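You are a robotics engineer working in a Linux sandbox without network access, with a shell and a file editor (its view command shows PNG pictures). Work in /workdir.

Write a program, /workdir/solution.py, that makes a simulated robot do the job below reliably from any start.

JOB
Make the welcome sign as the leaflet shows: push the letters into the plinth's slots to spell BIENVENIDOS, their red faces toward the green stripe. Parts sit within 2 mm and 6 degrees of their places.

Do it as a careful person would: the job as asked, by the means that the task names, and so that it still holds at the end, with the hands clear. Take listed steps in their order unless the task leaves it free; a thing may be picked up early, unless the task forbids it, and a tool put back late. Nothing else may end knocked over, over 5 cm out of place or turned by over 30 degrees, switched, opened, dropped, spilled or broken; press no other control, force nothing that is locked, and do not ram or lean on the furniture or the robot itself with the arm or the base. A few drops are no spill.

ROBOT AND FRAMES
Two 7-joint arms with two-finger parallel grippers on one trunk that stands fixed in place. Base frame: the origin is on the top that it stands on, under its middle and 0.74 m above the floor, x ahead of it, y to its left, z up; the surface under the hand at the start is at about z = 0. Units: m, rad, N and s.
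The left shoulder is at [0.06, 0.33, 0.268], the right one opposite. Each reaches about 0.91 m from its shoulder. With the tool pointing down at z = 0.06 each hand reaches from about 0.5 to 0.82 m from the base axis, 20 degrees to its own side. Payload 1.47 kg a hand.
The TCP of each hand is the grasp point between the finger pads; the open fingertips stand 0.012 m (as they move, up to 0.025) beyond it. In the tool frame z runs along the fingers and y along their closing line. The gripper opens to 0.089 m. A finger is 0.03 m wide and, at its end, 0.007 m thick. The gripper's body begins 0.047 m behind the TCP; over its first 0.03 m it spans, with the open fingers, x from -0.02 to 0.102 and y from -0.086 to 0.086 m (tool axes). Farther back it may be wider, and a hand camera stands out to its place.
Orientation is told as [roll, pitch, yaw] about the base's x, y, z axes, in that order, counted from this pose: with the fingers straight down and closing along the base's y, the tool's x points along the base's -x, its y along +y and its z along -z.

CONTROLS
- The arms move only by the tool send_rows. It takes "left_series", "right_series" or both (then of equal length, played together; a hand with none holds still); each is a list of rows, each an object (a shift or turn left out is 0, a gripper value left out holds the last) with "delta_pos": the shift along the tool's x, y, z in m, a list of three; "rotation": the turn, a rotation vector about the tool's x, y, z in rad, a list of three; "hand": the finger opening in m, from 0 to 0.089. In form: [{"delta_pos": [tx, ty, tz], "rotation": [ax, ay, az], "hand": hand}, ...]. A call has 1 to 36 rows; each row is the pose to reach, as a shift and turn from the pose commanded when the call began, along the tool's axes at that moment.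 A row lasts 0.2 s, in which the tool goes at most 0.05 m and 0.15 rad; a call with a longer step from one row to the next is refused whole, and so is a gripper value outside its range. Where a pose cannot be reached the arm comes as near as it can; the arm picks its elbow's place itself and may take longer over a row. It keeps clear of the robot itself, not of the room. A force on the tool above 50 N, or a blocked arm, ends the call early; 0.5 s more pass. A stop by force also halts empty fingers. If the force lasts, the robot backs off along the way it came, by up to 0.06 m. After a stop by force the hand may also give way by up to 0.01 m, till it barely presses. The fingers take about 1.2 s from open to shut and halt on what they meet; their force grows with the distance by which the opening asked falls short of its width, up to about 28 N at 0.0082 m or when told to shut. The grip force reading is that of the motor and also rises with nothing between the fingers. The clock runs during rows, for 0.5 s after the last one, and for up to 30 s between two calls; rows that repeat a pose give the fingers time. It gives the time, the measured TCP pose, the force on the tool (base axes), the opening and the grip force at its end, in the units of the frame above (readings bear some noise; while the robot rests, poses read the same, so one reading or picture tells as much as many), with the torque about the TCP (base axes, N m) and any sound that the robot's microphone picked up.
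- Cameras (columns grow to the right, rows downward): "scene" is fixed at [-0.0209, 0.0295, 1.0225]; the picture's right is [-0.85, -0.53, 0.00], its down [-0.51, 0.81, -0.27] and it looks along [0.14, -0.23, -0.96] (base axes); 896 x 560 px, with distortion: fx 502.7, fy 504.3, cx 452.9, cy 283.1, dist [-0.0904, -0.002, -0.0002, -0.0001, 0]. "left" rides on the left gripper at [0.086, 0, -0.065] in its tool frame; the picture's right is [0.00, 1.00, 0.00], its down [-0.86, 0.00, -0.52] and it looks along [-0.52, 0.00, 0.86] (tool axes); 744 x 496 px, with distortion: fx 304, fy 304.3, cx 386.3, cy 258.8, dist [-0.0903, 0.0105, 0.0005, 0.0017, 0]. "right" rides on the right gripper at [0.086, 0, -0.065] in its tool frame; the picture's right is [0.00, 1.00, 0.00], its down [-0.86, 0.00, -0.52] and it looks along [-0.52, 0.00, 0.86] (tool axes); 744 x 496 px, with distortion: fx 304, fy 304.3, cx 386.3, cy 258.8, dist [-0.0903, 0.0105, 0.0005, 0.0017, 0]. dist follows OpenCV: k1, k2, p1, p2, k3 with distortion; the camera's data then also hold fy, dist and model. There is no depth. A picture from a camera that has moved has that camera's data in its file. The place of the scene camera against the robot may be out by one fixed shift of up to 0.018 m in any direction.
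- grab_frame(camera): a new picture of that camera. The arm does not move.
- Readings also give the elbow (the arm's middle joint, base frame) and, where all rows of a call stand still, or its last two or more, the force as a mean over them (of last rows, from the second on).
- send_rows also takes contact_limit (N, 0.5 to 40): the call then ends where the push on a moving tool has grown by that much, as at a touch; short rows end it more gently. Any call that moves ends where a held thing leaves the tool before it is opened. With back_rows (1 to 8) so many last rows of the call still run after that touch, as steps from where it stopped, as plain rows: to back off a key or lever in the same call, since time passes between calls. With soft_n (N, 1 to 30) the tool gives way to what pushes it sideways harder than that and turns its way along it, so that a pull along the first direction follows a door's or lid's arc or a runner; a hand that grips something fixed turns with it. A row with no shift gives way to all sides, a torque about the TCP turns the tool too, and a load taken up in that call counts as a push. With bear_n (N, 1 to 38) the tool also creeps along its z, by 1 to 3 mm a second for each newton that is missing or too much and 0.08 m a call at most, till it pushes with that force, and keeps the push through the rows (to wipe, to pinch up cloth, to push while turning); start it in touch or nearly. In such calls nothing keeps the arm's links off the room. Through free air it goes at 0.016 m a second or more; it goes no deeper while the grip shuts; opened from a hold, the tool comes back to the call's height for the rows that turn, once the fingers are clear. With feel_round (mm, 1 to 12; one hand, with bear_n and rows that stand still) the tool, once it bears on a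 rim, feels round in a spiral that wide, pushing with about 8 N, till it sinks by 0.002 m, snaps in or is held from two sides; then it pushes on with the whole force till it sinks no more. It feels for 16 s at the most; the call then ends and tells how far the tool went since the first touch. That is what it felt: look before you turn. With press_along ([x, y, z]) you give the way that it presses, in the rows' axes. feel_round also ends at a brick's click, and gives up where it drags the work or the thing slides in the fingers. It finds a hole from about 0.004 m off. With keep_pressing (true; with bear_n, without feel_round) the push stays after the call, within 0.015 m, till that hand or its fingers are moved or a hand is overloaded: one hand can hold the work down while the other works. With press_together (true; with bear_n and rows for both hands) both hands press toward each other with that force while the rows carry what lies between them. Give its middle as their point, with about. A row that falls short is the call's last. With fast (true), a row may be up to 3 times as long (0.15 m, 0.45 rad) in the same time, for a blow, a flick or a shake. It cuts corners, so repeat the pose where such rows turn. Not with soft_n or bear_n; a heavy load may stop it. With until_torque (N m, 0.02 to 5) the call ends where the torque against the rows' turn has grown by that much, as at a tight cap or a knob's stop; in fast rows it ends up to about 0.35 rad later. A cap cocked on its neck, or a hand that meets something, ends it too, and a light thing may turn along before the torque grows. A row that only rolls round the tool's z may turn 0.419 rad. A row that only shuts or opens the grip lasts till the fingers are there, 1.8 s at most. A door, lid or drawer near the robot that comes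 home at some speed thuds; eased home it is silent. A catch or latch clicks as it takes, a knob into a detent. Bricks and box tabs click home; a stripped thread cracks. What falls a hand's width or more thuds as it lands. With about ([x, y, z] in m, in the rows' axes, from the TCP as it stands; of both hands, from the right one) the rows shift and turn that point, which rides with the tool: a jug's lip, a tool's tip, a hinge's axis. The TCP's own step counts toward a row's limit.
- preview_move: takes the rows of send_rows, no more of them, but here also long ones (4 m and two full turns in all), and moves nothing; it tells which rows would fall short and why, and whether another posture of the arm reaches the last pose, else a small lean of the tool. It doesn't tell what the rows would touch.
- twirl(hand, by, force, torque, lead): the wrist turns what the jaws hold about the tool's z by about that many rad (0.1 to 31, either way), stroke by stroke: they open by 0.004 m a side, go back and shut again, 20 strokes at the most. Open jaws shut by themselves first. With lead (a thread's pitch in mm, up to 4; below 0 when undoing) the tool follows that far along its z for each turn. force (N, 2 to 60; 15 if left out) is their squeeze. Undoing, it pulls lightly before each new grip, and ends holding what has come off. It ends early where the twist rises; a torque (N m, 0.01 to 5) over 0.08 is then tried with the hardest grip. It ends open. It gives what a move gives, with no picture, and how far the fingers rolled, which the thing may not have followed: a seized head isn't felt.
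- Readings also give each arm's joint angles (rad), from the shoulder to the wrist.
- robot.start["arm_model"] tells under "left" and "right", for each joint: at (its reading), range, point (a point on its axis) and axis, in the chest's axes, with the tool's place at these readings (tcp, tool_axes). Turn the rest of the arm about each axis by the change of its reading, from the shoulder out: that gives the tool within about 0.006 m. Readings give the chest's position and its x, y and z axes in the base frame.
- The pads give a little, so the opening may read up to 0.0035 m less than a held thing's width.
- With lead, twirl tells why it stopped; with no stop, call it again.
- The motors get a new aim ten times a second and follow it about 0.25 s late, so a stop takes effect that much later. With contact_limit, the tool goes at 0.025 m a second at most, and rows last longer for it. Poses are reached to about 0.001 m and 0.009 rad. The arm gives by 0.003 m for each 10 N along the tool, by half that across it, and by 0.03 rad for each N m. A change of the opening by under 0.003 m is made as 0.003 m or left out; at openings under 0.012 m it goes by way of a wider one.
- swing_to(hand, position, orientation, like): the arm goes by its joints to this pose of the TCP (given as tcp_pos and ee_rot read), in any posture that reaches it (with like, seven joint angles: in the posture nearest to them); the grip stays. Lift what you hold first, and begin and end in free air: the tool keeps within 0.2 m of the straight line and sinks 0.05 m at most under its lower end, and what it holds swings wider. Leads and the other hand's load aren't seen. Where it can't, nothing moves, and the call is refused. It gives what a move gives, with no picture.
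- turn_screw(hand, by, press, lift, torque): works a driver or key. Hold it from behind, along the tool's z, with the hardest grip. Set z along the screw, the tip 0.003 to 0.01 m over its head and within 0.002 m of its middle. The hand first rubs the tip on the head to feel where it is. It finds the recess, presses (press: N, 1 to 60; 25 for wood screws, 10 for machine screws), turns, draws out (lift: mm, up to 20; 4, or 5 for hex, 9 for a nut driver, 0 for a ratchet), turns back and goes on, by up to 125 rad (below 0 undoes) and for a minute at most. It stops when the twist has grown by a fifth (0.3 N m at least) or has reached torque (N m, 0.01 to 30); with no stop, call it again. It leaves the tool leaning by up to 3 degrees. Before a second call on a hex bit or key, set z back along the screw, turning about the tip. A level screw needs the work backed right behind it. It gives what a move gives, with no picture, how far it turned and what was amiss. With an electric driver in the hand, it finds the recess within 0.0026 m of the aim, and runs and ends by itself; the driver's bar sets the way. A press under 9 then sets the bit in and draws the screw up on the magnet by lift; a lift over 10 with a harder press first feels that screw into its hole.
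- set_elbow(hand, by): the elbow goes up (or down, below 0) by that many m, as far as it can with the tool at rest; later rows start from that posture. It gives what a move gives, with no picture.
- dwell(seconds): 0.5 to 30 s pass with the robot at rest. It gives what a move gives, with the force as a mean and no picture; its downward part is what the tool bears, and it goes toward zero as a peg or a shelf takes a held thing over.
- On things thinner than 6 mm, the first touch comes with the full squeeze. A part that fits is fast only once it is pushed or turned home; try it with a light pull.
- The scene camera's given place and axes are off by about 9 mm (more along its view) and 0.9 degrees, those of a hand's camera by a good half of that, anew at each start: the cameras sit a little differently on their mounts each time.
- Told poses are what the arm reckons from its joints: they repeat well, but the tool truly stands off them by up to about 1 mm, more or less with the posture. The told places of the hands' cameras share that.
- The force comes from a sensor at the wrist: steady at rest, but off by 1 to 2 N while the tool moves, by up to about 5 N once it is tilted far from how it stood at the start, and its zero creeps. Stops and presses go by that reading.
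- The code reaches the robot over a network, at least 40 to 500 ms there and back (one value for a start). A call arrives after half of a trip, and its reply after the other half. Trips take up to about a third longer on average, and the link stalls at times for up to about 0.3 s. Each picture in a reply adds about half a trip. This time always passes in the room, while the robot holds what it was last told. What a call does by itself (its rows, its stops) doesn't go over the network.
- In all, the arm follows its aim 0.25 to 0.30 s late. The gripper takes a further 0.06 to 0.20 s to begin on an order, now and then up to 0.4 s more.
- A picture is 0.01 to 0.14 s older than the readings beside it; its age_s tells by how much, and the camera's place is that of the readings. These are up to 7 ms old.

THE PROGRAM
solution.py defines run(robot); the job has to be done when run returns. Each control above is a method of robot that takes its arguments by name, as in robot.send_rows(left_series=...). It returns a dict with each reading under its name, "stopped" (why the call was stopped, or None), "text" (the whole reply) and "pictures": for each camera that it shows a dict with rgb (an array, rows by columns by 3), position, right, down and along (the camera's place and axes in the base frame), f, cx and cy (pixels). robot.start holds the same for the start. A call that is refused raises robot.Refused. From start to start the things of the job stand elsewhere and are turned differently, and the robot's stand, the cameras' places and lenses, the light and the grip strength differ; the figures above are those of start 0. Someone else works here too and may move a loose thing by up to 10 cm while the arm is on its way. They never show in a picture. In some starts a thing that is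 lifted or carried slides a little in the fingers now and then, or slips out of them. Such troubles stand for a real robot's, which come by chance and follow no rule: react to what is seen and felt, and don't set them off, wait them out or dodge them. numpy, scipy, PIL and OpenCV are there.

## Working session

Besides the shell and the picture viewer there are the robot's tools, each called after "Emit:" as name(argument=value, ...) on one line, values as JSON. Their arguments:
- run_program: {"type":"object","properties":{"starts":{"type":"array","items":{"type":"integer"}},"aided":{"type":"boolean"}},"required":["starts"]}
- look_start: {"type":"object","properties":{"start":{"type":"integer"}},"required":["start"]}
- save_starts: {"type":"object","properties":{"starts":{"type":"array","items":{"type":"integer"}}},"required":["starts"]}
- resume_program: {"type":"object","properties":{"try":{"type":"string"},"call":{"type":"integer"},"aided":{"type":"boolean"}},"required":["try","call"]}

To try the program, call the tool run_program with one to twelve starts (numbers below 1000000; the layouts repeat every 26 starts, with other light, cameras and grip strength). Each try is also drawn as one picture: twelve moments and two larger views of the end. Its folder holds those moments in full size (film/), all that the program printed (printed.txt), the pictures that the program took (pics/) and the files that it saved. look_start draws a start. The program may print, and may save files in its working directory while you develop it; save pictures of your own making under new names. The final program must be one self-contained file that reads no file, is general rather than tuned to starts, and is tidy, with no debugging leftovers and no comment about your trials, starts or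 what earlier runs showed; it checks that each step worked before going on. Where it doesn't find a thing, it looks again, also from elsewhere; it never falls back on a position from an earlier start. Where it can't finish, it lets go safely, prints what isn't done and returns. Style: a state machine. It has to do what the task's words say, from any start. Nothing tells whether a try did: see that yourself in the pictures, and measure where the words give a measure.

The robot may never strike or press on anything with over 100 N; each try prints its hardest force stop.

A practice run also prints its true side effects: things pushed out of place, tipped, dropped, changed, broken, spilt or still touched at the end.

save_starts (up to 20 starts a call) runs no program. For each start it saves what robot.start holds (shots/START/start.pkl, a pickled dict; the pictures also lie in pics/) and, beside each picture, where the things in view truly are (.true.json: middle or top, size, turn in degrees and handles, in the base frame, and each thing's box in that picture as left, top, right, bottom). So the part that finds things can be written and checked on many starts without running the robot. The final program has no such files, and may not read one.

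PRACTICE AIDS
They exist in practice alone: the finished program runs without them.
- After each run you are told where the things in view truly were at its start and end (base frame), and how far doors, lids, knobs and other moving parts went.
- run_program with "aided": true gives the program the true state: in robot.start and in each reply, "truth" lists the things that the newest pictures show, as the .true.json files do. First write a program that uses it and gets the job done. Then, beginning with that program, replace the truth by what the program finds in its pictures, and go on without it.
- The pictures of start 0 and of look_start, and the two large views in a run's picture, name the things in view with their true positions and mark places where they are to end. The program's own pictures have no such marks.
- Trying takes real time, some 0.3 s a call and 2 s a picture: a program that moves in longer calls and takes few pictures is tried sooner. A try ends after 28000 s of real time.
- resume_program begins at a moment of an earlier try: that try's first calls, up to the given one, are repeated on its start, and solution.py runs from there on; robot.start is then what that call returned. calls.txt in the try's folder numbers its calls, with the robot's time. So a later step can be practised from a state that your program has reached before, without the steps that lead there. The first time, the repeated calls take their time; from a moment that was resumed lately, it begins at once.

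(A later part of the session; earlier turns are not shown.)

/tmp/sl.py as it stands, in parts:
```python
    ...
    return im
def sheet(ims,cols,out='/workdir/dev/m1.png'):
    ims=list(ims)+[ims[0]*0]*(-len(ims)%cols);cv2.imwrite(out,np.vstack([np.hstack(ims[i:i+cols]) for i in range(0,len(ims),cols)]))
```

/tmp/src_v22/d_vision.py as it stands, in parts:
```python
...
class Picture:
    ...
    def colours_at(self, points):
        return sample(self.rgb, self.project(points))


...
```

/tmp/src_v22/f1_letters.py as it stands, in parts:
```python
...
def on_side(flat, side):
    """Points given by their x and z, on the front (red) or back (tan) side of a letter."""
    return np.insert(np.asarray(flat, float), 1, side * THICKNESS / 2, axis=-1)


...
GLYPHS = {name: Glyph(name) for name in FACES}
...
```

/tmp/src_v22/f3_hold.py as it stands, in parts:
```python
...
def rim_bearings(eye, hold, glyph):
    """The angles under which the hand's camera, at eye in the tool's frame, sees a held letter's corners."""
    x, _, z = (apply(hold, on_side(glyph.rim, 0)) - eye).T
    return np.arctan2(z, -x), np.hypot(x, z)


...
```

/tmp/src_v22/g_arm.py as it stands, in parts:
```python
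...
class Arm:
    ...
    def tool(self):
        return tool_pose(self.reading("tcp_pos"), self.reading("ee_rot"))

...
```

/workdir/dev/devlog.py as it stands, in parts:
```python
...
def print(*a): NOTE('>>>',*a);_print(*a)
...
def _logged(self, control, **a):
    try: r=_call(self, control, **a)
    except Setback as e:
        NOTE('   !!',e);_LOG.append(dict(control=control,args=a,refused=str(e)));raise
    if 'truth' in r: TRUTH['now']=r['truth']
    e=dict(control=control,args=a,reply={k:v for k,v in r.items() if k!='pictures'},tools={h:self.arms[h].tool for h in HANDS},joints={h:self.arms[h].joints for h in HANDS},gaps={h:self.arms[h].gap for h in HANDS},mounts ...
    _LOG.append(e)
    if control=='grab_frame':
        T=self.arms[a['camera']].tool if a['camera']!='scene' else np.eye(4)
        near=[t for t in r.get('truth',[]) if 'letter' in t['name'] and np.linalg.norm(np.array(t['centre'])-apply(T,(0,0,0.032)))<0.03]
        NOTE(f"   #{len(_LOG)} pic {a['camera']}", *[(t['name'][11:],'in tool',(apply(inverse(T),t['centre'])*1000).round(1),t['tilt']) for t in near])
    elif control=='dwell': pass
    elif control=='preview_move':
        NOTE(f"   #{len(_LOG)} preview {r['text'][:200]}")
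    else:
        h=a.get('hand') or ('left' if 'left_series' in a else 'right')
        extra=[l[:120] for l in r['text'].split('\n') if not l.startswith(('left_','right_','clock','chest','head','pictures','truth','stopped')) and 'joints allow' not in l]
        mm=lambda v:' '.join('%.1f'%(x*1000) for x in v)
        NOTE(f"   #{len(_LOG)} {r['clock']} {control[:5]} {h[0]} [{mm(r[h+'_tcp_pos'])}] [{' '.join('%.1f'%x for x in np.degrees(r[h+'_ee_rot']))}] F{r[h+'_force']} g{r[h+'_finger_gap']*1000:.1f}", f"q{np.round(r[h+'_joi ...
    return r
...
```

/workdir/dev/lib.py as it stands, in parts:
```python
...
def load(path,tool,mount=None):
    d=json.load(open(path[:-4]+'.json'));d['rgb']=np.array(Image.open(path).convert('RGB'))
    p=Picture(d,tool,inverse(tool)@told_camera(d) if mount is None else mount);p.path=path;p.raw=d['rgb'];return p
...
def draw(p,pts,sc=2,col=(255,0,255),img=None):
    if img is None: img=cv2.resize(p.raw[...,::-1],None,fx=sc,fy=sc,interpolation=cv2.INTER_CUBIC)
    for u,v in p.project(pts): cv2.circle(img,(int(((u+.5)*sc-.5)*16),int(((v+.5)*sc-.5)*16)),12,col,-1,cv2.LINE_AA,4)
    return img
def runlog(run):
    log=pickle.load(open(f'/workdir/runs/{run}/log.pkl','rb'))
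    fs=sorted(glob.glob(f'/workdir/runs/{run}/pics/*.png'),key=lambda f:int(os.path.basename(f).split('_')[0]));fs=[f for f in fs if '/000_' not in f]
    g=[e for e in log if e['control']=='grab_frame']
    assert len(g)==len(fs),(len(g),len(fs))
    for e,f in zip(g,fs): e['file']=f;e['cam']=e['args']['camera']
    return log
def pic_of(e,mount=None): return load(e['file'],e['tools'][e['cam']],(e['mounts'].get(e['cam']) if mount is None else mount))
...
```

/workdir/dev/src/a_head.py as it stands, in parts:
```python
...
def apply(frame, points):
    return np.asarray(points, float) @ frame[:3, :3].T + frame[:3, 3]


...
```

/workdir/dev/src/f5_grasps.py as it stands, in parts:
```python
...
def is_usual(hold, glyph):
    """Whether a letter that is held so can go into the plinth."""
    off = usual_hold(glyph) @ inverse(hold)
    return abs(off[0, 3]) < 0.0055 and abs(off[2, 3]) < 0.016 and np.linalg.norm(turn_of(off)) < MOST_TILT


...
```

```bash
cd /workdir; f=runs/023_start131/notes.txt; n=$(grep -n ">>> INSERT" $f | head -1 | cut -d: -f1); sed -n "$((n-62)),$((n+50))p" $f | cut -c1-200
```

```text
== GAUGE
   #77 126.9 send_ r [232.1 1.0 100.9] [0.1 -0.2 98.6] F[0.0, -0.3, 0.7] g8.7  cont=3 the force on the tool changed by as much as was asked
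   #79 pic right
fit_plinth 187 32 [-0.0003  0.0005 -0.0001]
spread [-0.9  0.6]
hold [1.3699 0.0334 0.228 ]
   #80 128.9 send_ r [232.2 1.3 109.5] [0.1 -0.2 99.1] F[-0.2, -0.6, 0.2] g8.7   
== INSERT
   #81 129.7 send_ r [210.2 -2.8 108.8] [0.0 -0.2 99.1] F[0.1, -0.5, 0.3] g8.7   
   #82 131.8 send_ r [209.7 -1.9 100.4] [-0.1 -0.1 99.2] F[-0.2, -0.6, 0.4] g8.7  cont=5 the force on the tool changed by as much as was asked
short 10.9 [ 0.1134 -0.4838]
   #83 133.6 send_ r [210.4 -2.6 89.4] [0.0 -0.1 99.2] F[-1.9, -5.6, 11.5] g8.7  bear=10 soft=2 
seated -0.1 [ 0.9019 -0.0268]
== RELEASE
   #84 135.2 send_ r [210.2 -2.7 89.3] [-0.1 -0.1 99.2] F[-0.5, -0.2, 0.5] g29.6   
   #85 137.4 send_ r [210.1 -2.5 185.0] [-0.1 -0.1 99.3] F[-0.2, -0.3, 0.6] g29.6   
== CHOOSE
choose I right [('left', 0.025), ('right', 0.037), ('right', 0.024)]
== PICK
   #86 140.2 swing r [174.9 205.2 189.8] [0.1 0.2 89.7] F[-0.4, -0.4, 0.4] g29.6 q[1.7,0.3,-0.3,1.8,0.1,1.1,2.9]  
   #88 pic right
fit_rack 66 [-0.0001 -0.0014  0.0022]
   #89 142.8 send_ r [173.8 205.0 109.5] [0.0 0.0 89.7] F[-0.4, 0.1, 0.6] g29.6   
   #90 145.0 send_ r [173.7 204.6 69.2] [0.0 0.0 89.7] F[-0.5, -0.3, 0.7] g29.6  cont=8 
   #91 146.8 send_ r [173.6 204.5 70.1] [0.0 0.0 89.7] F[-0.2, -0.5, 0.4] g9.1   
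   #92 148.4 send_ r [173.5 204.2 89.8] [0.0 0.0 89.8] F[-0.2, -0.3, 0.2] g9.1   
   #93 150.7 send_ r [173.3 205.0 189.9] [0.0 0.0 89.8] F[-0.1, -0.3, 0.4] g8.7   
== CARRY
   #94 152.5 swing r [237.9 -37.6 189.4] [0.1 0.1 99.0] F[-0.5, -0.2, 0.3] g8.7 q[1.3,-0.4,-0.3,2.5,-0.1,1.0,2.5]  
== APPROACH
   #95 153.5 send_ r [238.1 -37.7 180.0] [0.0 0.1 99.0] F[-0.2, -0.4, 0.1] g8.7  cont=8 
   #97 pic right
fit_plinth 230 32 [0.0005 0.0001 0.001 ]
spread [-1.  -0.2] sag 1.1
   #98 158.2 send_ r [237.8 -38.2 108.1] [0.0 0.1 98.9] F[-0.3, -0.2, 0.4] g8.7  cont=4 
== GAUGE
   #99 160.8 send_ r [238.0 -37.8 101.8] [0.0 0.1 99.0] F[-0.8, -0.5, 1.0] g8.7  cont=3 the force on the tool changed by as much as was asked
   #101 pic right
fit_plinth 209 26 [-0.0001  0.0001 -0.    ]
spread [-1.   2.3]
hold [1.2912 0.6372 2.0241]
   #102 162.8 send_ r [238.0 -37.2 109.5] [-0.1 -1.9 99.0] F[-0.4, -0.3, 0.1] g8.7   
== INSERT
   #103 163.6 send_ r [217.1 -40.8 110.3] [-0.2 -1.9 99.1] F[-0.3, -0.5, 0.2] g8.7   
   #104 165.6 send_ r [216.2 -40.1 101.5] [-0.1 -1.9 99.1] F[-0.7, -0.5, 0.8] g8.7  cont=5 the force on the tool changed by as much as was asked
short 11.3 [-0.2614 -0.0505]
   #105 166.5 send_ r [216.9 -41.3 110.3] [0.2 -2.5 99.1] F[-0.6, -0.6, 0.1] g8.7   
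   #106 168.5 send_ r [216.8 -41.4 101.3] [0.2 -2.5 99.1] F[0.2, -0.4, 1.2] g8.7  cont=5 the force on the tool changed by as much as was asked
short 11.2 [0.4805 0.0189]
   #107 169.3 send_ r [216.8 -42.0 109.9] [-0.1 -1.8 98.6] F[-0.6, -0.4, 0.5] g8.7   
   #108 171.4 send_ r [216.9 -41.3 101.3] [-0.1 -1.8 98.6] F[-0.6, -0.9, 1.0] g8.7  cont=5 the force on the tool changed by as much as was asked
short 11.1 [1.1616 0.487 ]
   #109 172.2 send_ r [216.1 -40.2 110.3] [-0.1 -1.8 99.1] F[-0.2, -0.4, 0.0] g8.7   
   #110 174.3 send_ r [216.5 -39.7 101.3] [0.0 -1.8 99.1] F[-0.4, -0.5, 1.0] g8.7  cont=5 the force on the tool changed by as much as was asked
short 11.1 [-0.4821  0.181 ]
   #111 175.2 send_ r [217.2 -40.9 110.1] [0.2 -2.5 99.0] F[-0.4, -0.7, 0.1] g8.7   
   #112 177.3 send_ r [217.3 -40.4 101.2] [0.2 -2.5 99.1] F[-0.5, -0.5, 0.9] g8.7  cont=5 the force on the tool changed by as much as was asked
short 11.1 [-0.4931  0.6093]
   #113 178.1 send_ r [214.9 -40.7 110.5] [-0.3 -1.8 98.8] F[-0.2, -0.8, -0.2] g8.7   
   #114 180.1 send_ r [214.9 -40.7 101.7] [-0.3 -1.8 98.9] F[-0.3, -0.6, 0.8] g8.7  cont=5 the force on the tool changed by as much as was asked
short 11.5 [ 0.193  -1.2218]
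seated 11.5 [ 0.1719 -1.2518]
>>> INSERT: the I does not go home
== RECOVER
   #115 181.3 send_ r [215.1 -41.5 190.3] [-0.2 -1.8 98.9] F[-0.6, -0.8, 0.2] g8.7   
== CARRY
   #116 182.6 swing r [237.5 -36.6 189.7] [-0.2 -1.8 98.9] F[-0.4, -0.6, 0.0] g8.7 q[0.9,-0.4,0.1,2.6,0.1,1.0,2.4]  
== APPROACH
   #117 183.6 send_ r [237.7 -36.9 179.9] [-0.2 -1.9 98.9] F[-0.2, -0.5, 0.5] g8.7  cont=8 
   #119 pic right
fit_plinth 225 32 [-0.0003 -0.0006  0.0005]
spread [-0.1 -2.2] sag -0.3
   #120 188.3 send_ r [237.0 -37.1 106.5] [-0.2 -1.8 98.9] F[-0.4, 0.0, 0.3] g8.7  cont=4 
== GAUGE
   #121 190.6 send_ r [237.7 -36.6 101.6] [-0.2 -1.8 98.9] F[-0.1, -0.4, 1.1] g8.7  cont=3 the force on the tool changed by as much as was asked
   #123 pic right
fit_plinth 206 25 [ 0.0003  0.0006 -0.0006]
spread [-0.   0.4]
hold [1.7151 0.4827 2.425 ]
   #124 192.6 send_ r [237.5 -36.7 109.9] [0.0 -2.5 98.9] F[-0.2, -0.2, 0.3] g8.7   
== INSERT
   #125 193.4 send_ r [215.7 -40.3 109.9] [0.0 -2.5 98.9] F[0.0, -0.5, 0.4] g8.7   
   #126 195.4 send_ r [215.8 -39.9 101.4] [0.0 -2.5 98.9] F[-0.3, -0.6, 1.2] g8.7  cont=5 the force on the tool changed by as much as was asked
short 11.4 [-0.4142 -0.5402]
   #127 196.2 send_ r [216.4 -40.7 110.3] [0.0 -2.5 98.8] F[0.0, -0.3, 0.1] g8.7   
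   #128 198.2 send_ r [216.5 -40.4 101.0] [0.0 -2.5 98.9] F[-0.4, -0.7, 0.7] g8.7  cont=5 the force on the tool changed by as much as was asked
short 11.0 [0.2524 0.0732]
   #129 200.1 send_ r [216.7 -40.1 101.0] [-0.1 -2.7 99.3] F[0.3, -1.9, 10.6] g8.7  bear=10 soft=2 
   #130 200.9 send_ r [215.7 -43.2 105.3] [0.5 -2.1 98.8] F[-0.4, -0.6, 0.3] g8.7   
>>> INSERT: the right hand was stopped short
== RECOVER
   #131 202.1 send_ r [215.3 -43.2 190.0] [0.7 -2.1 98.8] F[-0.2, -0.3, 0.1] g8.7   
== CARRY
   #132 203.4 swing r [237.7 -36.1 189.4] [0.0 -2.4 98.9] F[-0.5, -0.7, -0.3] g8.7 q[0.4,-0.5,0.6,2.6,0.3,1.0,2.2]  
== APPROACH
   #133 204.5 send_ r [237.3 -36.6 179.6] [0.0 -2.4 98.8] F[-0.3, -0.2, 0.0] g8.7  cont=8 
   #135 pic right
fit_plinth 225 33 [-0.0004 -0.0008 -0.0007]
spread [ 0.1 -2.6] sag -0.6
   #136 209.2 send_ r [237.0 -35.9 106.8] [0.0 -2.4 98.8] F[-0.5, -0.4, 0.0] g8.7  cont=4 
== GAUGE
   #137 211.5 send_ r [236.8 -35.9 101.8] [0.0 -2.4 98.8] F[-0.1, -0.4, 0.7] g8.7  cont=3 the force on the tool changed by as much as was asked
   #139 pic right
fit_plinth 205 25 [-0.      0.0004 -0.0001]
spread [ 0.1 -0. ]
hold [1.4609 0.681  2.5483]
   #140 213.5 send_ r [237.7 -36.5 110.4] [0.0 -2.4 98.8] F[-0.2, -0.2, 0.4] g8.7   
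== INSERT
   #141 214.3 send_ r [216.9 -40.9 109.5] [0.0 -2.4 98.8] F[-0.3, -0.3, -0.1] g8.7   
   #142 216.4 send_ r [216.6 -40.2 101.1] [0.0 -2.4 98.8] F[0.1, -0.4, 0.8] g8.7  cont=5 the force on the tool changed by as much as was asked
short 10.9 [0.3458 0.3988]
   #143 218.2 send_ r [216.6 -40.0 101.1] [-0.1 -2.5 98.8] F[0.0, -3.1, 9.5] g8.7  bear=10 soft=2 
   #144 219.0 send_ r [215.0 -41.5 106.4] [0.3 -2.7 99.2] F[-0.3, 0.0, -0.1] g8.7   
```

```bash
cd /workdir; f=runs/023_start130/notes.txt; tail -52 $f | cut -c1-220
```

```text
== GATHER
   vs truth None tilt 90
gather right LAY_DOWN (np.float64(0.025800000000000003), np.float64(0.013800000000000002), array([ 0.,  0., -1.]), np.float64(0.009799994289140905)) [ 0.     -2.5401 52.    ] [ 0. -1.  0.]
   #1288 2297.7 swing r [263.6 29.3 198.4] [8.6 0.6 -11.6] F[-0.7, -0.5, -0.6] g29.3 q[2.0,-0.4,-0.9,2.4,-0.4,0.9,-1.6]  
   #1289 2301.2 swing r [172.8 -78.6 223.9] [0.3 0.2 -19.2] F[-0.8, 0.3, -0.1] g29.3 q[2.6,0.8,-2.0,2.3,-2.4,-1.4,0.5]  
   #1290 2302.9 swing r [121.1 -191.2 190.3] [0.0 0.0 -10.7] F[-0.4, 0.0, -0.3] g29.3 q[2.7,1.2,-2.4,2.8,-2.4,-1.5,-0.0]  
   #1291 2303.8 send_ r [121.1 -191.2 190.3] [0.0 0.0 -10.2] F[-0.3, 0.1, 0.0] g26.0   
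   #1292 2309.9 send_ r [120.3 -191.3 56.0] [0.0 0.0 -10.2] F[-0.9, 0.0, -0.3] g26.0  cont=8 
   #1293 2312.1 send_ r [120.5 -190.4 34.2] [0.1 0.0 -10.2] F[-0.6, -0.1, 1.3] g26.0  cont=4 the force on the tool changed by as much as was asked
>>> GATHER: the fingers do not get round the I
== RECOVER
   #1294 2313.2 send_ r [120.4 -190.4 34.2] [0.1 0.0 -10.2] F[-0.8, 0.2, -0.3] g31.9   
   #1295 2315.1 send_ r [120.1 -191.1 190.3] [0.1 0.0 -10.3] F[-0.7, 0.0, 0.0] g31.9   
   #1296 2316.6 send_ r [120.2 -191.1 190.0] [0.1 0.0 -10.3] F[-0.7, -0.1, 0.2] g29.3   
== FIND_LEAFLET
== SEARCH
   #1297 2319.7 swing r [383.4 -39.2 208.6] [-40.2 42.1 171.0] F[-0.4, 0.3, 0.1] g29.3 q[2.8,0.4,-2.3,2.9,-0.7,-0.7,1.3]  
   #1298 2322.2 swing r [303.2 10.8 210.6] [-61.4 29.7 144.3] F[-0.4, -0.3, -0.3] g29.3 q[2.5,-0.1,-1.1,2.9,0.8,-1.0,0.8]  
   #1299 2325.4 swing r [158.1 -197.8 214.9] [-0.1 -0.2 -10.3] F[-0.4, 0.0, -0.3] g29.3 q[1.8,-0.7,-0.5,2.6,2.8,-1.2,1.7]  
   #1301 pic right
   #1302 2328.9 swing r [272.9 -151.0 200.0] [-38.3 -31.4 71.0] F[-0.3, -0.1, -0.3] g29.3 q[1.6,-0.5,0.0,3.0,2.0,-0.9,1.5]  
   #1303 2332.1 swing r [150.1 -77.5 203.3] [2.7 -19.5 149.0] F[-0.4, -0.5, -0.4] g29.3 q[1.6,-0.8,-0.6,2.7,-0.1,1.1,1.7]  
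   #1304 2333.8 swing r [137.1 -194.0 215.1] [-0.2 -0.1 169.5] F[-1.1, 0.4, 0.1] g29.3 q[1.8,-1.5,-0.5,2.9,-0.5,1.7,1.9]  
   #1306 pic right
rough [ 0.1444 -0.1881  0.005 ] [ 0.1478 -0.1969  0.0049] (np.float64(938.2328887584908), np.float64(0.04709670848913744))
   #1307 2338.0 swing r [181.7 -203.3 198.5] [0.1 -15.3 169.7] F[-0.7, -0.1, -0.2] g29.3 q[1.7,-1.5,-0.8,2.8,-0.6,1.7,1.7]  
   #1309 pic right
   #1310 2341.7 swing r [136.0 -163.6 198.3] [0.0 -15.1 -70.3] F[-0.7, -0.1, -0.1] g29.3 q[2.7,-1.6,-0.8,2.7,-0.8,2.1,0.5]  
   #1312 pic right
   #1313 2346.2 swing r [112.3 -198.8 198.5] [0.0 -15.0 3.6] F[-0.7, 0.2, -0.2] g29.3 q[2.0,-1.5,-0.2,3.0,-0.4,1.7,-1.3]  
   #1315 pic right
close 3 [ 0.148  -0.1967  0.0052] (np.float64(891.3190130463205), np.float64(0.08563903318440051)) [-0.03  1.   -0.01]
== GATHER
   vs truth None tilt 90
gather right LAY_DOWN (np.float64(0.025800000000000003), np.float64(0.013800000000000002), array([ 0.,  0., -1.]), np.float64(0.009799975318854452)) [ 0.     -2.5401 52.    ] [ 0. -1.  0.]
   #1316 2352.9 swing r [149.5 -184.9 208.3] [-2.1 -0.2 -47.5] F[-0.8, -0.4, -0.4] g29.3 q[1.0,-1.2,-0.0,2.9,-0.0,1.5,-1.3]  
   #1317 2356.0 swing r [206.9 17.9 256.3] [-39.4 -68.0 139.2] F[-0.9, 0.2, -0.3] g29.3 q[0.6,-0.7,0.2,3.0,1.8,1.0,0.7]  
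   #1318 2359.1 swing r [186.1 68.9 210.7] [7.5 -8.4 23.4] F[-0.7, -0.3, 0.0] g29.3 q[0.6,0.2,0.8,1.9,2.9,-0.9,1.1]  
   #1319 2362.1 swing r [120.3 -191.6 189.9] [0.1 -0.1 -11.3] F[-0.7, 0.0, -0.1] g29.3 q[-1.3,0.6,2.8,2.7,2.9,-1.1,1.8]  
   #1320 2363.5 send_ r [120.7 -190.6 189.8] [0.1 0.0 -11.3] F[-0.7, -0.1, 0.0] g26.0   
   #1321 2369.6 send_ r [120.6 -191.2 56.2] [0.0 0.0 -11.3] F[-0.7, 0.0, -0.3] g26.0  cont=8 
   #1322 2371.8 send_ r [120.4 -191.3 34.0] [0.1 0.0 -11.3] F[-0.8, -0.6, 2.2] g26.0  cont=4 the force on the tool changed by as much as was asked
>>> GATHER: the fingers do not get round the I
== GIVE_UP
>>> Not done: the I in slot 8, the D in slot 9, the O in slot 10, the S in slot 11
   #1323 2372.9 send_ r [120.4 -191.3 33.9] [0.1 0.0 -11.3] F[-1.0, 0.1, -0.3] g31.9   
   #1324 2374.8 send_ r [120.3 -191.2 190.5] [0.2 0.0 -11.3] F[-0.9, -0.1, -0.3] g31.9   
== FINISH
   #1325 2375.8 send_ r [120.4 -191.2 190.1] [0.1 0.0 -11.3] F[-0.7, -0.1, 0.0] g31.9   
   #1326 2377.5 swing r [379.3 -194.2 209.9] [18.3 -13.2 -23.1] F[-0.9, 0.1, -0.3] g31.9 q[-1.3,0.7,2.1,2.4,2.2,-0.9,1.7]  
   #1327 2379.3 swing r [528.4 -309.5 171.6] [3.5 -38.2 -1.8] F[-4.3, -0.6, 2.3] g32.4 q[-1.4,0.3,1.8,2.4,1.7,-0.5,1.5]  the force on the tool passed its limit at 101 N (the readings are from stops so far: 1, the hardest
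>>> FINISH: the right arm was stopped on its way
```

```bash
cd /workdir; cat > /tmp/d1.py <<'E'
exec(open('/tmp/sl.py').read())
ims=[]
for run,ns in (('023_start131',(75,79,97,101,119,123)),):
    log=[e for e in runlog(run) if 'n' in e]
    for e in log:
        if e['n'] in ns and e['control']=='grab_frame':
            p=pic_of(e);H=e['job']['hold'];g=GLYPHS[e['job']['letter']]
            im=draw(p,apply(p.tool@H,on_side(g.rim,0)),4)[4*130:4*420,4*330:4*440];cv2.putText(im,str(e['n']),(5,25),0,0.8,(0,255,0),2);ims.append(im)
sheet(ims,len(ims))
im=cv2.imread('/workdir/dev/m1.png');cv2.imwrite('/workdir/dev/m1.png',cv2.resize(im,None,fx=0.7,fy=0.7,interpolation=cv2.INTER_AREA))
E
python3 /tmp/d1.py; for s in 110 116 130 131; do echo $s; awk '/^choose/{l=$2" "$3} /^spread.*sag/{a=$0} /^spread/&&!/sag/{b=$0} /^hold/{h=$0} /^seated/{print l, a, "|", b, "|", h, $0}' runs/023_start$s/notes.txt | head -16; done
```

```text
110
B right spread [-0.2  0.2] sag 0.2 | spread [-0.2  0.3] | hold [0.6912 0.2472 0.0812] seated -0.0 [0.251  0.1064]
I right spread [-2.2  0.7] sag 2.3 | spread [-2.1  2.8] | hold [1.2398 1.357  2.1444] seated 11.6 [-0.0466 -0.1597]
I right spread [-1.4 -1.2] sag 1.3 | spread [-2.4  1.4] | hold [1.2231 4.1701 2.3726] seated 11.5 [-0.2197 -1.452 ]
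I right spread [ 0.2 -1.9] sag -0.3 | spread [ 0.2 -1.6] | hold [0.2982 4.2465 0.2989] seated 0.1 [ 0.2485 -0.1066]
E right spread [-0.2  0. ] sag 0.2 | spread [-0.2  0.1] | hold [0.2192 0.2781 0.228 ] seated 0.2 [0.5392 0.3331]
N right spread [-0.2  0.1] sag 0.2 | spread [-0.1  0.1] | hold [ 0.4432 -0.134   0.114 ] seated 0.0 [0.753  0.2021]
V right spread [-2.3  1.1] sag 2.6 | spread [-2.3  1.1] | hold [ 0.1503  2.8937 -0.2002] seated -0.1 [ 0.7314 -0.2222]
E right spread [-0.1 -0.2] sag 0.1 | spread [-0.1 -0.1] | hold [ 0.3213  0.2244 -0.0598] seated -0.0 [0.6536 0.1008]
N right spread [-0.2  0.2] sag 0.2 | spread [-0.2  0.2] | hold [0.0258 0.5089 0.0864] seated -0.1 [ 0.5443 -0.1985]
I right spread [-0.3 -0.4] sag 0.3 | spread [-0.2  2.3] | hold [ 1.7679 -0.1867  3.0969] seated 11.4 [-0.0891 -1.3724]
I right spread [ 0.1 -2.7] sag -0.5 | spread [0.1 0.3] | hold [ 1.9845 -0.3188  3.4279] seated 10.5 [ 0.4588 -0.6837]
I right spread [ 0.2 -3.1] sag -0.7 | spread [0.3 0.4] | hold [ 2.2689 -0.5815  3.9938] seated 11.4 [ 0.1469 -1.0493]
I right spread [-1.2 -1.7] sag 1.0 | spread [-1.2  1.3] | hold [2.0734 1.5762 4.0192] seated 11.7 [-0.2822 -1.5168]
I right spread [-2.7  1.1] sag 2.8 | spread [-2.7  1.4] | hold [ 0.078   2.3734 -0.285 ] seated 0.1 [0.3531 0.2081]
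D right spread [-0.5  0.3] sag 0.6 | spread [-0.5  0.3] | hold [0.4916 0.357  0.0616] seated -0.1 [0.6653 0.1124]
O right spread [-0.9  0.3] sag 1.0 | spread [-0.9  0.3] | hold [-0.017   0.7245 -0.2495] seated -0.0 [0.2853 0.251 ]
116
B right spread [-2.8  1.7] sag 2.9 | spread [11.9  1.7] | hold [0.063  3.3406 0.1691] seated -0.0 [0.0233 0.0839]
I right spread [ 0.1 -0.7] sag -0.1 | spread [0.2 2.1] | hold [ 0.9764 -0.8754  3.2883] seated 13.3 [ 0.3344 -1.2586]
I right spread [-0.6 -0.3] sag 0.6 | spread [16.6 -0.2] | hold [-0.048  -0.2708 -0.1222] seated -0.1 [-0.4072 -0.4236]
E right spread [ 0.1 -0.2] sag -0.1 | spread [0.2 0. ] | hold [-0.2059 -0.2348 -0.0456] seated -0.1 [0.3574 0.0299]
N right spread [-3.9  1.4] sag 4.4 | spread [-3.9  1.4] | hold [-0.5525  4.3666 -0.4028] seated -0.2 [-0.2165 -0.3643]
V left spread [-0.8  0.3] sag 0.9 | spread [-0.9  0.4] | hold [0.9361 0.4271 0.114 ] seated 0.2 [0.5383 0.2419]
E right spread [ 0.2 -0.1] sag -0.2 | spread [0.  0.1] | hold [-0.0814 -0.2977  0.0571] seated -0.2 [ 0.3764 -0.2216]
N right spread [0.9 1.4] sag -1.1 | spread [-3.5  1.4] | hold [-0.24    3.0977 -0.2454] seated -0.3 [ 0.1728 -0.0805]
I right spread [ 0.2 -0.8] sag -0.2 | spread [0.2 2.3] | hold [ 1.1169 -0.0964  3.5656] seated 11.1 [ 0.3118 -0.6565]
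I right spread [ 3.1 -3. ] sag -3.2 | spread [ 0.3 -0.2] | hold [ 0.8866 -0.2335  3.5447] seated 10.7 [-0.2724 -0.3087]
I right spread [-2.3  0.9] sag 2.3 | spread [-2.3  2.6] | hold [1.8534 1.0487 1.8257] seated 0.4 [ 1.8291 -0.1675]
D right spread [-0.1 -0.2] sag 0.1 | spread [-0.   2.3] | hold [ 1.5249 -0.3767  4.0845] seated 11.6 [ 0.0601 -2.4239]
D right spread [ 2.7 -2.4] sag -2.6 | spread [0.7 0.3] | hold [ 1.6722 -0.4104  4.4698] seated 10.9 [-0.0429 -0.159 ]
D right spread [ 0.8 -0.8] sag -0.7 | spread [ 0.8 -0.2] | hold [ 1.0394 -2.5288 -0.114 ] seated -0.2 [1.9328 0.3092]
O right spread [ 3.3 -1.5] sag -3.3 | spread [ 3.3 -1.1] | hold [ 1.0975 -5.0334 -0.285 ] seated -0.3 [ 0.7011 -0.4685]
S right spread [ 0.3 -0.1] sag -0.3 | spread [0.3 0.3] | hold [ 0.3599 -0.3473  0.2339] seated 0.2 [ 0.7929 -0.0431]
130
B right spread [-0.1 -0.4] sag 0.2 | spread [-0.1 -0.3] | hold [-0.5581  0.2841 -0.2472] seated -0.3 [-0.0501  0.2672]
I right spread [ 0.4 -1.8] sag -0.5 | spread [ 0.5 -0.2] | hold [ 0.389  -0.844   2.0714] seated 0.3 [ 1.5274 -0.2252]
E right spread [-0.3 -0. ] sag 0.4 | spread [-0.3  0. ] | hold [ 0.1417 -0.0479 -0.1379] seated -0.1 [-0.0161  0.2468]
N right spread [-0.1 -0.3] sag 0.2 | spread [-0.1 -0.2] | hold [-0.5769 -0.3815 -0.4319] seated -0.1 [ 0.3529 -0.0308]
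V right spread [-0.1 -0.6] sag 0.2 | spread [-0.  -0.5] | hold [-0.279   0.0947 -0.2143] seated 1.1 [ 0.5954 -0.145 ]
E right spread [ 0.1 -0.6] sag -0.0 | spread [ 0.2 -0.4] | hold [ 0.1397 -0.3035 -0.3891] seated 0.2 [0.0576 0.1132]
N right spread [-0.2 -0.5] sag 0.3 | spread [-0.2 -0.4] | hold [-0.109   0.1839 -0.4744] seated -0.2 [ 0.3525 -0.0717]
I right spread [ 0.1 -0.9] sag -0.1 | spread [0.1 2.4] | hold [ 1.39   -0.535   3.6238] seated 11.6 [ 0.6139 -1.3299]
I right spread [-0.  -3.1] sag -0.5 | spread [0.  0.6] | hold [ 1.8399 -0.6756  4.2519] seated 11.2 [ 0.5387 -0.8815]
131
B right spread [-1.   0.5] sag 1.1 | spread [-0.9  0.6] | hold [1.3699 0.0334 0.228 ] seated -0.1 [ 0.9019 -0.0268]
I right spread [-1.  -0.2] sag 1.1 | spread [-1.   2.3] | hold [1.2912 0.6372 2.0241] seated 11.5 [ 0.1719 -1.2518]
I right spread [ 0.  -2.6] sag -0.6 | spread [ 0.1 -0.5] | hold [2.3823 0.8068 1.9387] seated 11.3 [ 0.381  -1.6001]
I right spread [-2.6  0.8] sag 2.9 | spread [-2.5  0.9] | hold [-0.2789  3.1438 -0.4184] seated 0.1 [ 0.2796 -0.0792]
E right spread [-0.8  0.2] sag 1.0 | spread [0.7 0.2] | hold [-0.3704 -0.1268  0.396 ] seated 0.0 [0.6621 0.0277]
N right spread [-0.9 -0.2] sag 1.1 | spread [-0.9 -0.2] | hold [-0.7735  4.0521 -7.2087] seated -0.4 [ 0.4393 -0.1172]
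V right spread [-0.7  0.1] sag 0.8 | spread [-4.1  1.9] | hold [0.6637 4.6508 0.0101] seated 0.2 [0.7381 0.0409]
E right spread [-1.   0.6] sag 1.1 | spread [-1.   0.7] | hold [ 0.7591  0.4373 -0.0988] seated -0.2 [0.8571 0.5377]
N right spread [2.7 0.4] sag -1.8 | spread [-0.6  0.5] | hold [0.8044 0.2904 0.1148] seated -0.1 [0.6376 0.2111]
I right spread [-0.8 -0.1] sag 0.9 | spread [-0.8  2.2] | hold [ 1.7196 -0.0289  2.1038] seated 11.2 [ 0.1147 -0.9912]
I right spread [-0.3 -2.1] sag -0.1 | spread [-0.3  0.4] | hold [ 2.2676 -0.1239  2.2701] seated 11.2 [ 0.3961 -0.3604]
I right spread [-0.1 -2.5] sag -0.5 | spread [-0.1 -0.2] | hold [2.0547 0.0173 2.0085] seated 11.2 [ 0.1447 -0.5176]
I right spread [-1.8  0.5] sag 2.0 | spread [-1.9  3.4] | hold [1.4595 1.1327 3.6668] seated 11.3 [ 0.1134 -0.626 ]
I right spread [-0.3 -2.6] sag -0.1 | spread [-0.2 -0. ] | hold [1.6606 1.8455 3.1472] seated 12.3 [-0.1757 -1.0967]
I right spread [-1.1 -2. ] sag 0.7 | spread [-1.1  0.5] | hold [1.9278 2.6832 3.0414] seated 11.0 [ 0.8252 -0.5527]
I right spread [-3.2  1.1] sag 3.5 | spread [-3.2  3.6] | hold [1.5889 1.5969 2.5185] seated 11.0 [-0.9861 -0.6398]
```

View /workdir/dev/m1.png

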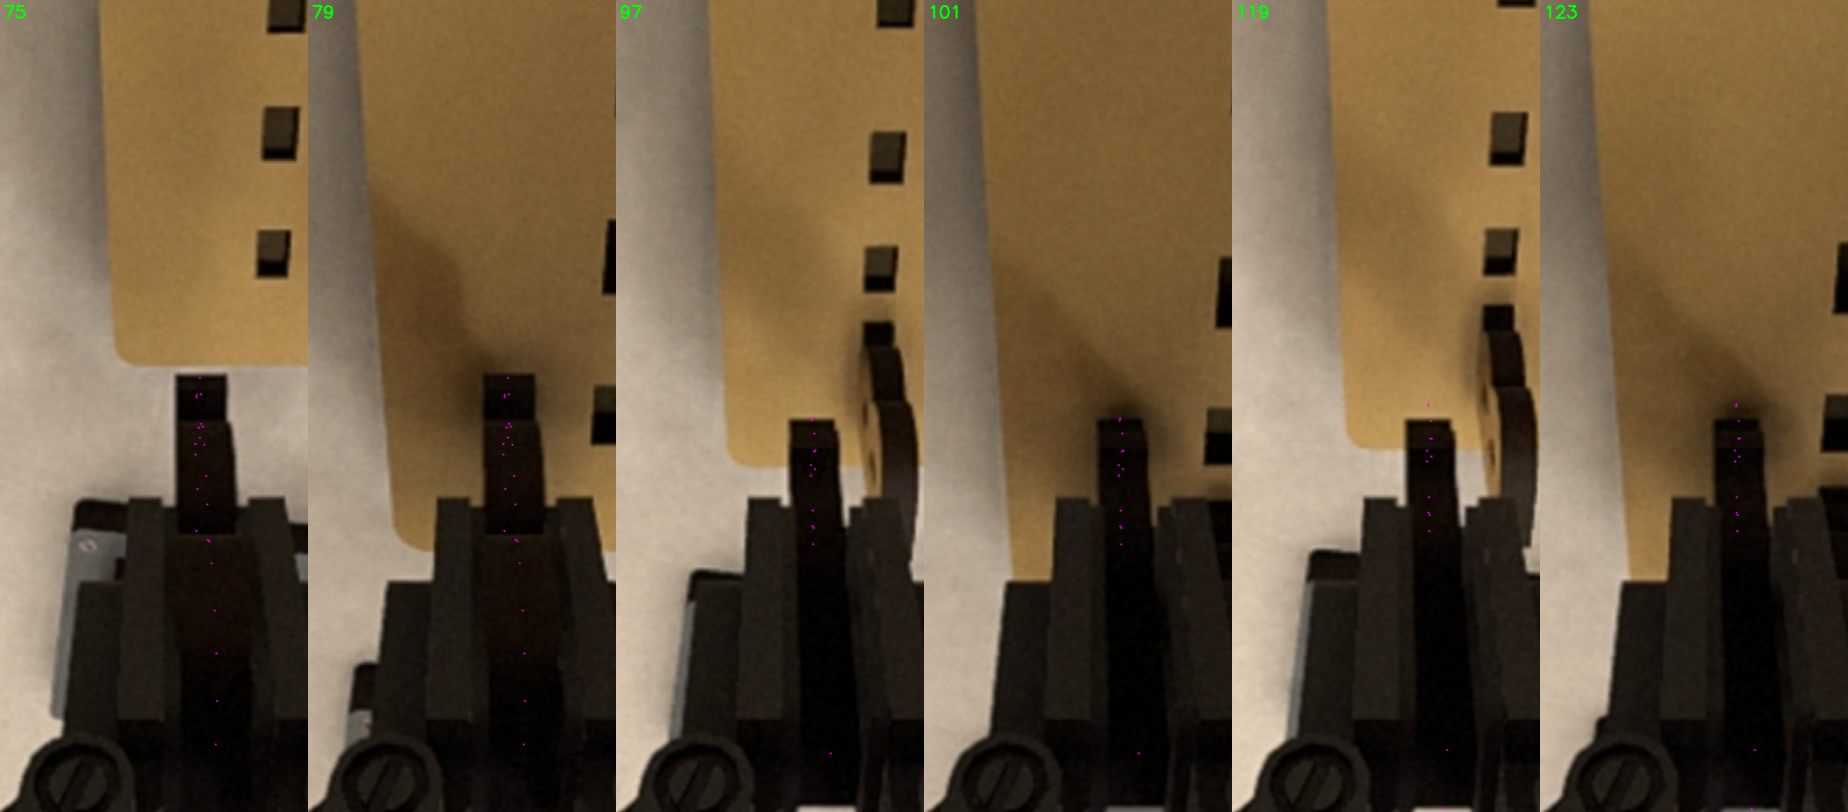

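```bash
cd /workdir; cat > /tmp/d2.py <<'E'
exec(open('/tmp/sl.py').read())
def profiles(picture,hold,glyph):
    eye = picture.mount[:3, 3]
    corners, distances = rim_bearings(eye, hold, glyph)
    beyond = np.arange(-np.ptp(corners) / 2, 0.2, 0.0008);out=[]
    for end, (sense, corner) in enumerate(((-1, corners.argmin()), (1, corners.argmax()))):
        scan = corners[corner] + sense * beyond
        arc = eye[::2] + distances[corner] * np.column_stack((-np.cos(scan), np.sin(scan)))
        out.append(np.mean([picture.colours_at(apply(picture.tool, on_side(arc, side))) for side in (-0.3, 0, 0.3)], axis=0))
    return beyond,out
D=[]
for run in sorted(os.listdir('/workdir/runs')):
    if run[:3] not in ('022','023'): continue
    log=[e for e in runlog(run) if 'n' in e];prev=None
    for e in log:
        if e['control']!='grab_frame' or e['job'].get('hold') is None: continue
        T=e['tools'][e['cam']];H=e['job']['hold']
        if T[2,2]>-0.9 or not is_usual(H,GLYPHS[e['job']['letter']]): continue
        if T[2,3]>0.16: prev=e;continue
        if prev is None or e['n']-prev['n']>6: continue
        g=GLYPHS[e['job']['letter']];H=prev['job']['hold']
        D.append(dict(run=run,n=e['n'],g=g.name,z=T[2,3],pr=[profiles(pic_of(x),H,g) for x in (prev,e)]));prev=None
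pickle.dump(D,open('/tmp/D.pkl','wb'));print(len(D))
E
python3 /tmp/d2.py; cat > /tmp/d3.py <<'E'
import pickle,numpy as np
np.set_printoptions(precision=2,suppress=True,linewidth=250)
D=pickle.load(open('/tmp/D.pkl','rb'))
for d in D:
    if (d['run'],d['n']) in (('023_start131',101),('023_start131',79)) or (d['run']=='023_start116' and d['g'] in 'D' ):
        for b,o in d['pr']:
            k=np.searchsorted(b,0);print(d['run'],d['n'],d['g'],(o[1][k-30:k+54:3,:2].mean(axis=1)*100).round().astype(int))
E
python3 /tmp/d3.py
```

```text
241
023_start116 513 D [ 5  7  8  8  9  9  8  7 14 30 49 59 60 60 59 59 59 59 61 62 62 61 61 60 60 59 61 61]
023_start116 513 D [ 4  5  7  7  6  6  7  7  8 11 17 20 21 21 22 22 23 25 26 27 28 29 29 30 31 32 34 35]
023_start116 535 D [ 9 21 37 55 62 64 64 64 63 63 63 61 61 61 62 61 61 61 61 60 60 60 60 60 60 60 59 60]
023_start116 535 D [ 6  8 11 17 20 21 21 21 21 22 23 25 26 27 27 27 28 28 29 31 32 33 33 33 34 34 35 36]
023_start116 559 D [ 7  8  8  8 10 16 32 47 58 59 59 58 58 58 58 58 58 57 56 56 57 56 57 58 57 57 57 57]
023_start116 559 D [ 5  5  6  6  6  7 12 17 20 21 21 22 22 22 24 25 25 26 27 28 29 30 30 31 32 33 34 34]
023_start116 668 D [ 8  8  9  9 10 13 19 28 37 42 45 47 47 47 46 46 46 46 46 47 47 47 47 47 47 47 47 47]
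023_start116 668 D [ 6  7  7  8  7  8 11 14 19 22 24 25 26 27 29 31 33 34 36 38 40 41 43 43 44 45 46 48]
023_start131 79 B [ 3  3  4  4  5  8  8  8  8  6 13 29 57 77 84 83 76 74 73 73 73 73 73 73 73 73 73 73]
023_start131 79 B [ 3  4  4  4  5  6  6  6  7  6  7 11 20 28 31 32 31 32 33 34 34 35 36 37 38 39 40 41]
023_start131 101 I [ 9  9  9 10  9  8  7  6 13 31 55 72 75 74 73 73 73 73 73 72 71 70 71 71 71 70 69 69]
023_start131 101 I [ 6  7  7  7  5  3  3  2  2  5 10 14 16 17 17 18 20 23 25 27 28 29 30 30 31 32 33 34]
```

```bash
cd /workdir; cat > /tmp/d4.py <<'E'
import pickle,numpy as np
np.set_printoptions(precision=1,suppress=True,linewidth=250)
D=pickle.load(open('/tmp/D.pkl','rb'))
def old(beyond,rgb):
    light=rgb[:,:2].mean(axis=1)
    lit = np.flatnonzero(np.minimum(light[:-12], light[12:]) > 0.24)
    if len(lit) and 12 <= lit[0] < len(light) - 16:
        edge = slice(lit[0] - 12, lit[0] + 16)
        rising = np.maximum.accumulate(light[edge])
        return np.interp((rising[0] + rising[-1]) / 2, rising, beyond[edge])
    return np.inf
def new(beyond,rgb,c=0.15):
    light=rgb[:,:2].mean(axis=1)
    lit = np.flatnonzero(np.minimum(light[:-12], light[12:]) > 0.24)
    if len(lit) and 20 <= lit[0] < len(light) - 30:
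        near=np.arange(max(lit[0]-60,12),lit[0]+12)
        k=near[((light[near+5]-light[near-5])/(light[near+5]+c)).argmax()]
        edge = slice(k - 10, k + 12)
        rising = np.maximum.accumulate(light[edge])
        return np.interp((rising[0] + rising[-1]) / 2, rising, beyond[edge])
    return np.inf
for f in (old,new):
    R=np.array([[[f(b,x)*125 for x in o] for b,o in d['pr']] for d in D])
    with np.errstate(all='ignore'): df=R[:,1]-R[:,0]
    print(f.__name__,'inf',np.isinf(R).sum(axis=0).ravel(),'top |d|>0.5',(abs(df[:,0])>0.5).sum(),'foot',(abs(df[:,1])>0.5).sum(),'median',np.nanmedian(df,axis=0))
    if f is new:
        print('shift vs old',np.nanmedian(R-R0,axis=0).round(2).tolist())
        for d,r,x,r0 in zip(D,R,df,R0):
            if not (abs(x)<0.5).all(): print(d['run'],d['n'],d['g'],'%.3f'%d['z'],r[0],r[1],'  old',r0[0],r0[1])
    R0=R
E
python3 /tmp/d4.py 2>/dev/null
```

```text
old inf [0 0 0 0] top |d|>0.5 29 foot 61 median [0. 0.]
new inf [0 0 0 0] top |d|>0.5 27 foot 8 median [0. 0.]
shift vs old [[0.0, -0.0], [0.0, -0.01]]
022_start105 149 N 0.121 [-0.8  0.6] [0.1 0.6]   old [-0.8  0.6] [0.1 0.6]
022_start105 221 N 0.121 [2.2 0.4] [-0.5  0.4]   old [2.2 0.4] [-0.5  0.4]
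022_start107 179 V 0.120 [ 0.1 -0.2] [ 2.9 -0.2]   old [ 0.1 -0.2] [ 2.9 -0.2]
022_start110 174 V 0.121 [-0.1 -0.2] [-8.4  4.2]   old [-0.1 -0.2] [-8.4  4.2]
022_start110 191 V 0.129 [1.1 6. ] [-1.8  6.8]   old [1.1 6. ] [-1.8  6.8]
022_start111 145 N 0.121 [-0.  -0.3] [ 0.6 -0.3]   old [-0.  -0.3] [ 0.6 -0.2]
022_start111 216 N 0.120 [ 0.2 -0.1] [-0.6 -0. ]   old [ 0.2 -0.1] [-0.6 -0. ]
022_start116 81 B 0.120 [-0.1  0.1] [4.3 0.2]   old [-0.1  0.1] [4.3 0.2]
022_start116 127 E 0.119 [ 0.2 -0.3] [-1.3  0.6]   old [ 0.2 -0.3] [-1.3  0.6]
022_start116 144 E 0.121 [2.7 1.5] [-0.   2.9]   old [2.7 1.5] [-0.   2.9]
022_start117 148 N 0.125 [-4.5  1.8] [-3.7  1.8]   old [-4.5  1.8] [-3.7  1.8]
022_start118 204 E 0.120 [-0.6  0.2] [1.5 0.3]   old [-0.6  0.2] [1.5 0.3]
023_start110 127 I 0.105 [-1.4 -1.2] [-2.4 -0.5]   old [-1.4 -1.2] [-2.4  1.4]
023_start112 316 O 0.105 [ 0.  -0.6] [-3.3  1.3]   old [ 0.  -0.6] [-3.3  1.3]
023_start116 82 B 0.104 [-2.8  1.7] [11.6  1.7]   old [-2.8  1.7] [11.9  1.7]
023_start116 206 I 0.101 [-0.6 -0.3] [16.6 -0.3]   old [-0.6 -0.3] [16.6 -0.2]
023_start116 342 N 0.104 [0.9 1.4] [-3.5  1.4]   old [0.9 1.4] [-3.5  1.4]
023_start116 387 I 0.101 [ 3.5 -3. ] [ 0.1 -2.8]   old [ 3.5 -3. ] [ 0.1 -0.1]
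023_start116 409 I 0.101 [ 3.1 -3. ] [ 0.3 -2.9]   old [ 3.1 -3. ] [ 0.3 -0.2]
023_start116 535 D 0.101 [ 2.7 -2.4] [ 0.7 -2.2]   old [ 2.7 -2.4] [0.7 0.3]
023_start116 559 D 0.104 [ 1.8 -1.1] [-1.9 -1. ]   old [ 1.8 -1.1] [-1.9  1.7]
023_start131 368 I 0.103 [-3.1  1.3] [-2.4  1.5]   old [-3.1  1.3] [-2.4  3.9]
023_start131 475 E 0.101 [-0.8  0.2] [0.7 0.2]   old [-0.8  0.2] [0.7 0.2]
023_start131 513 N 0.105 [-1.7 -0.8] [-1.9 -1.6]   old [-1.7 -0.8] [-1.9 -1.6]
023_start131 551 V 0.106 [-0.7  0.1] [-4.1  1.9]   old [-0.7  0.1] [-4.1  1.9]
023_start131 597 N 0.101 [2.7 0.4] [-0.6  0.5]   old [2.7 0.4] [-0.6  0.5]
023_start133 251 I 0.101 [ 1.6 -0.5] [-0.4 -0.4]   old [ 1.6 -0.5] [-0.4 -0.4]
023_start133 276 D 0.101 [ 1.  -0.5] [-0.1 -0.4]   old [ 1.  -0.5] [-0.1 -0.4]
```

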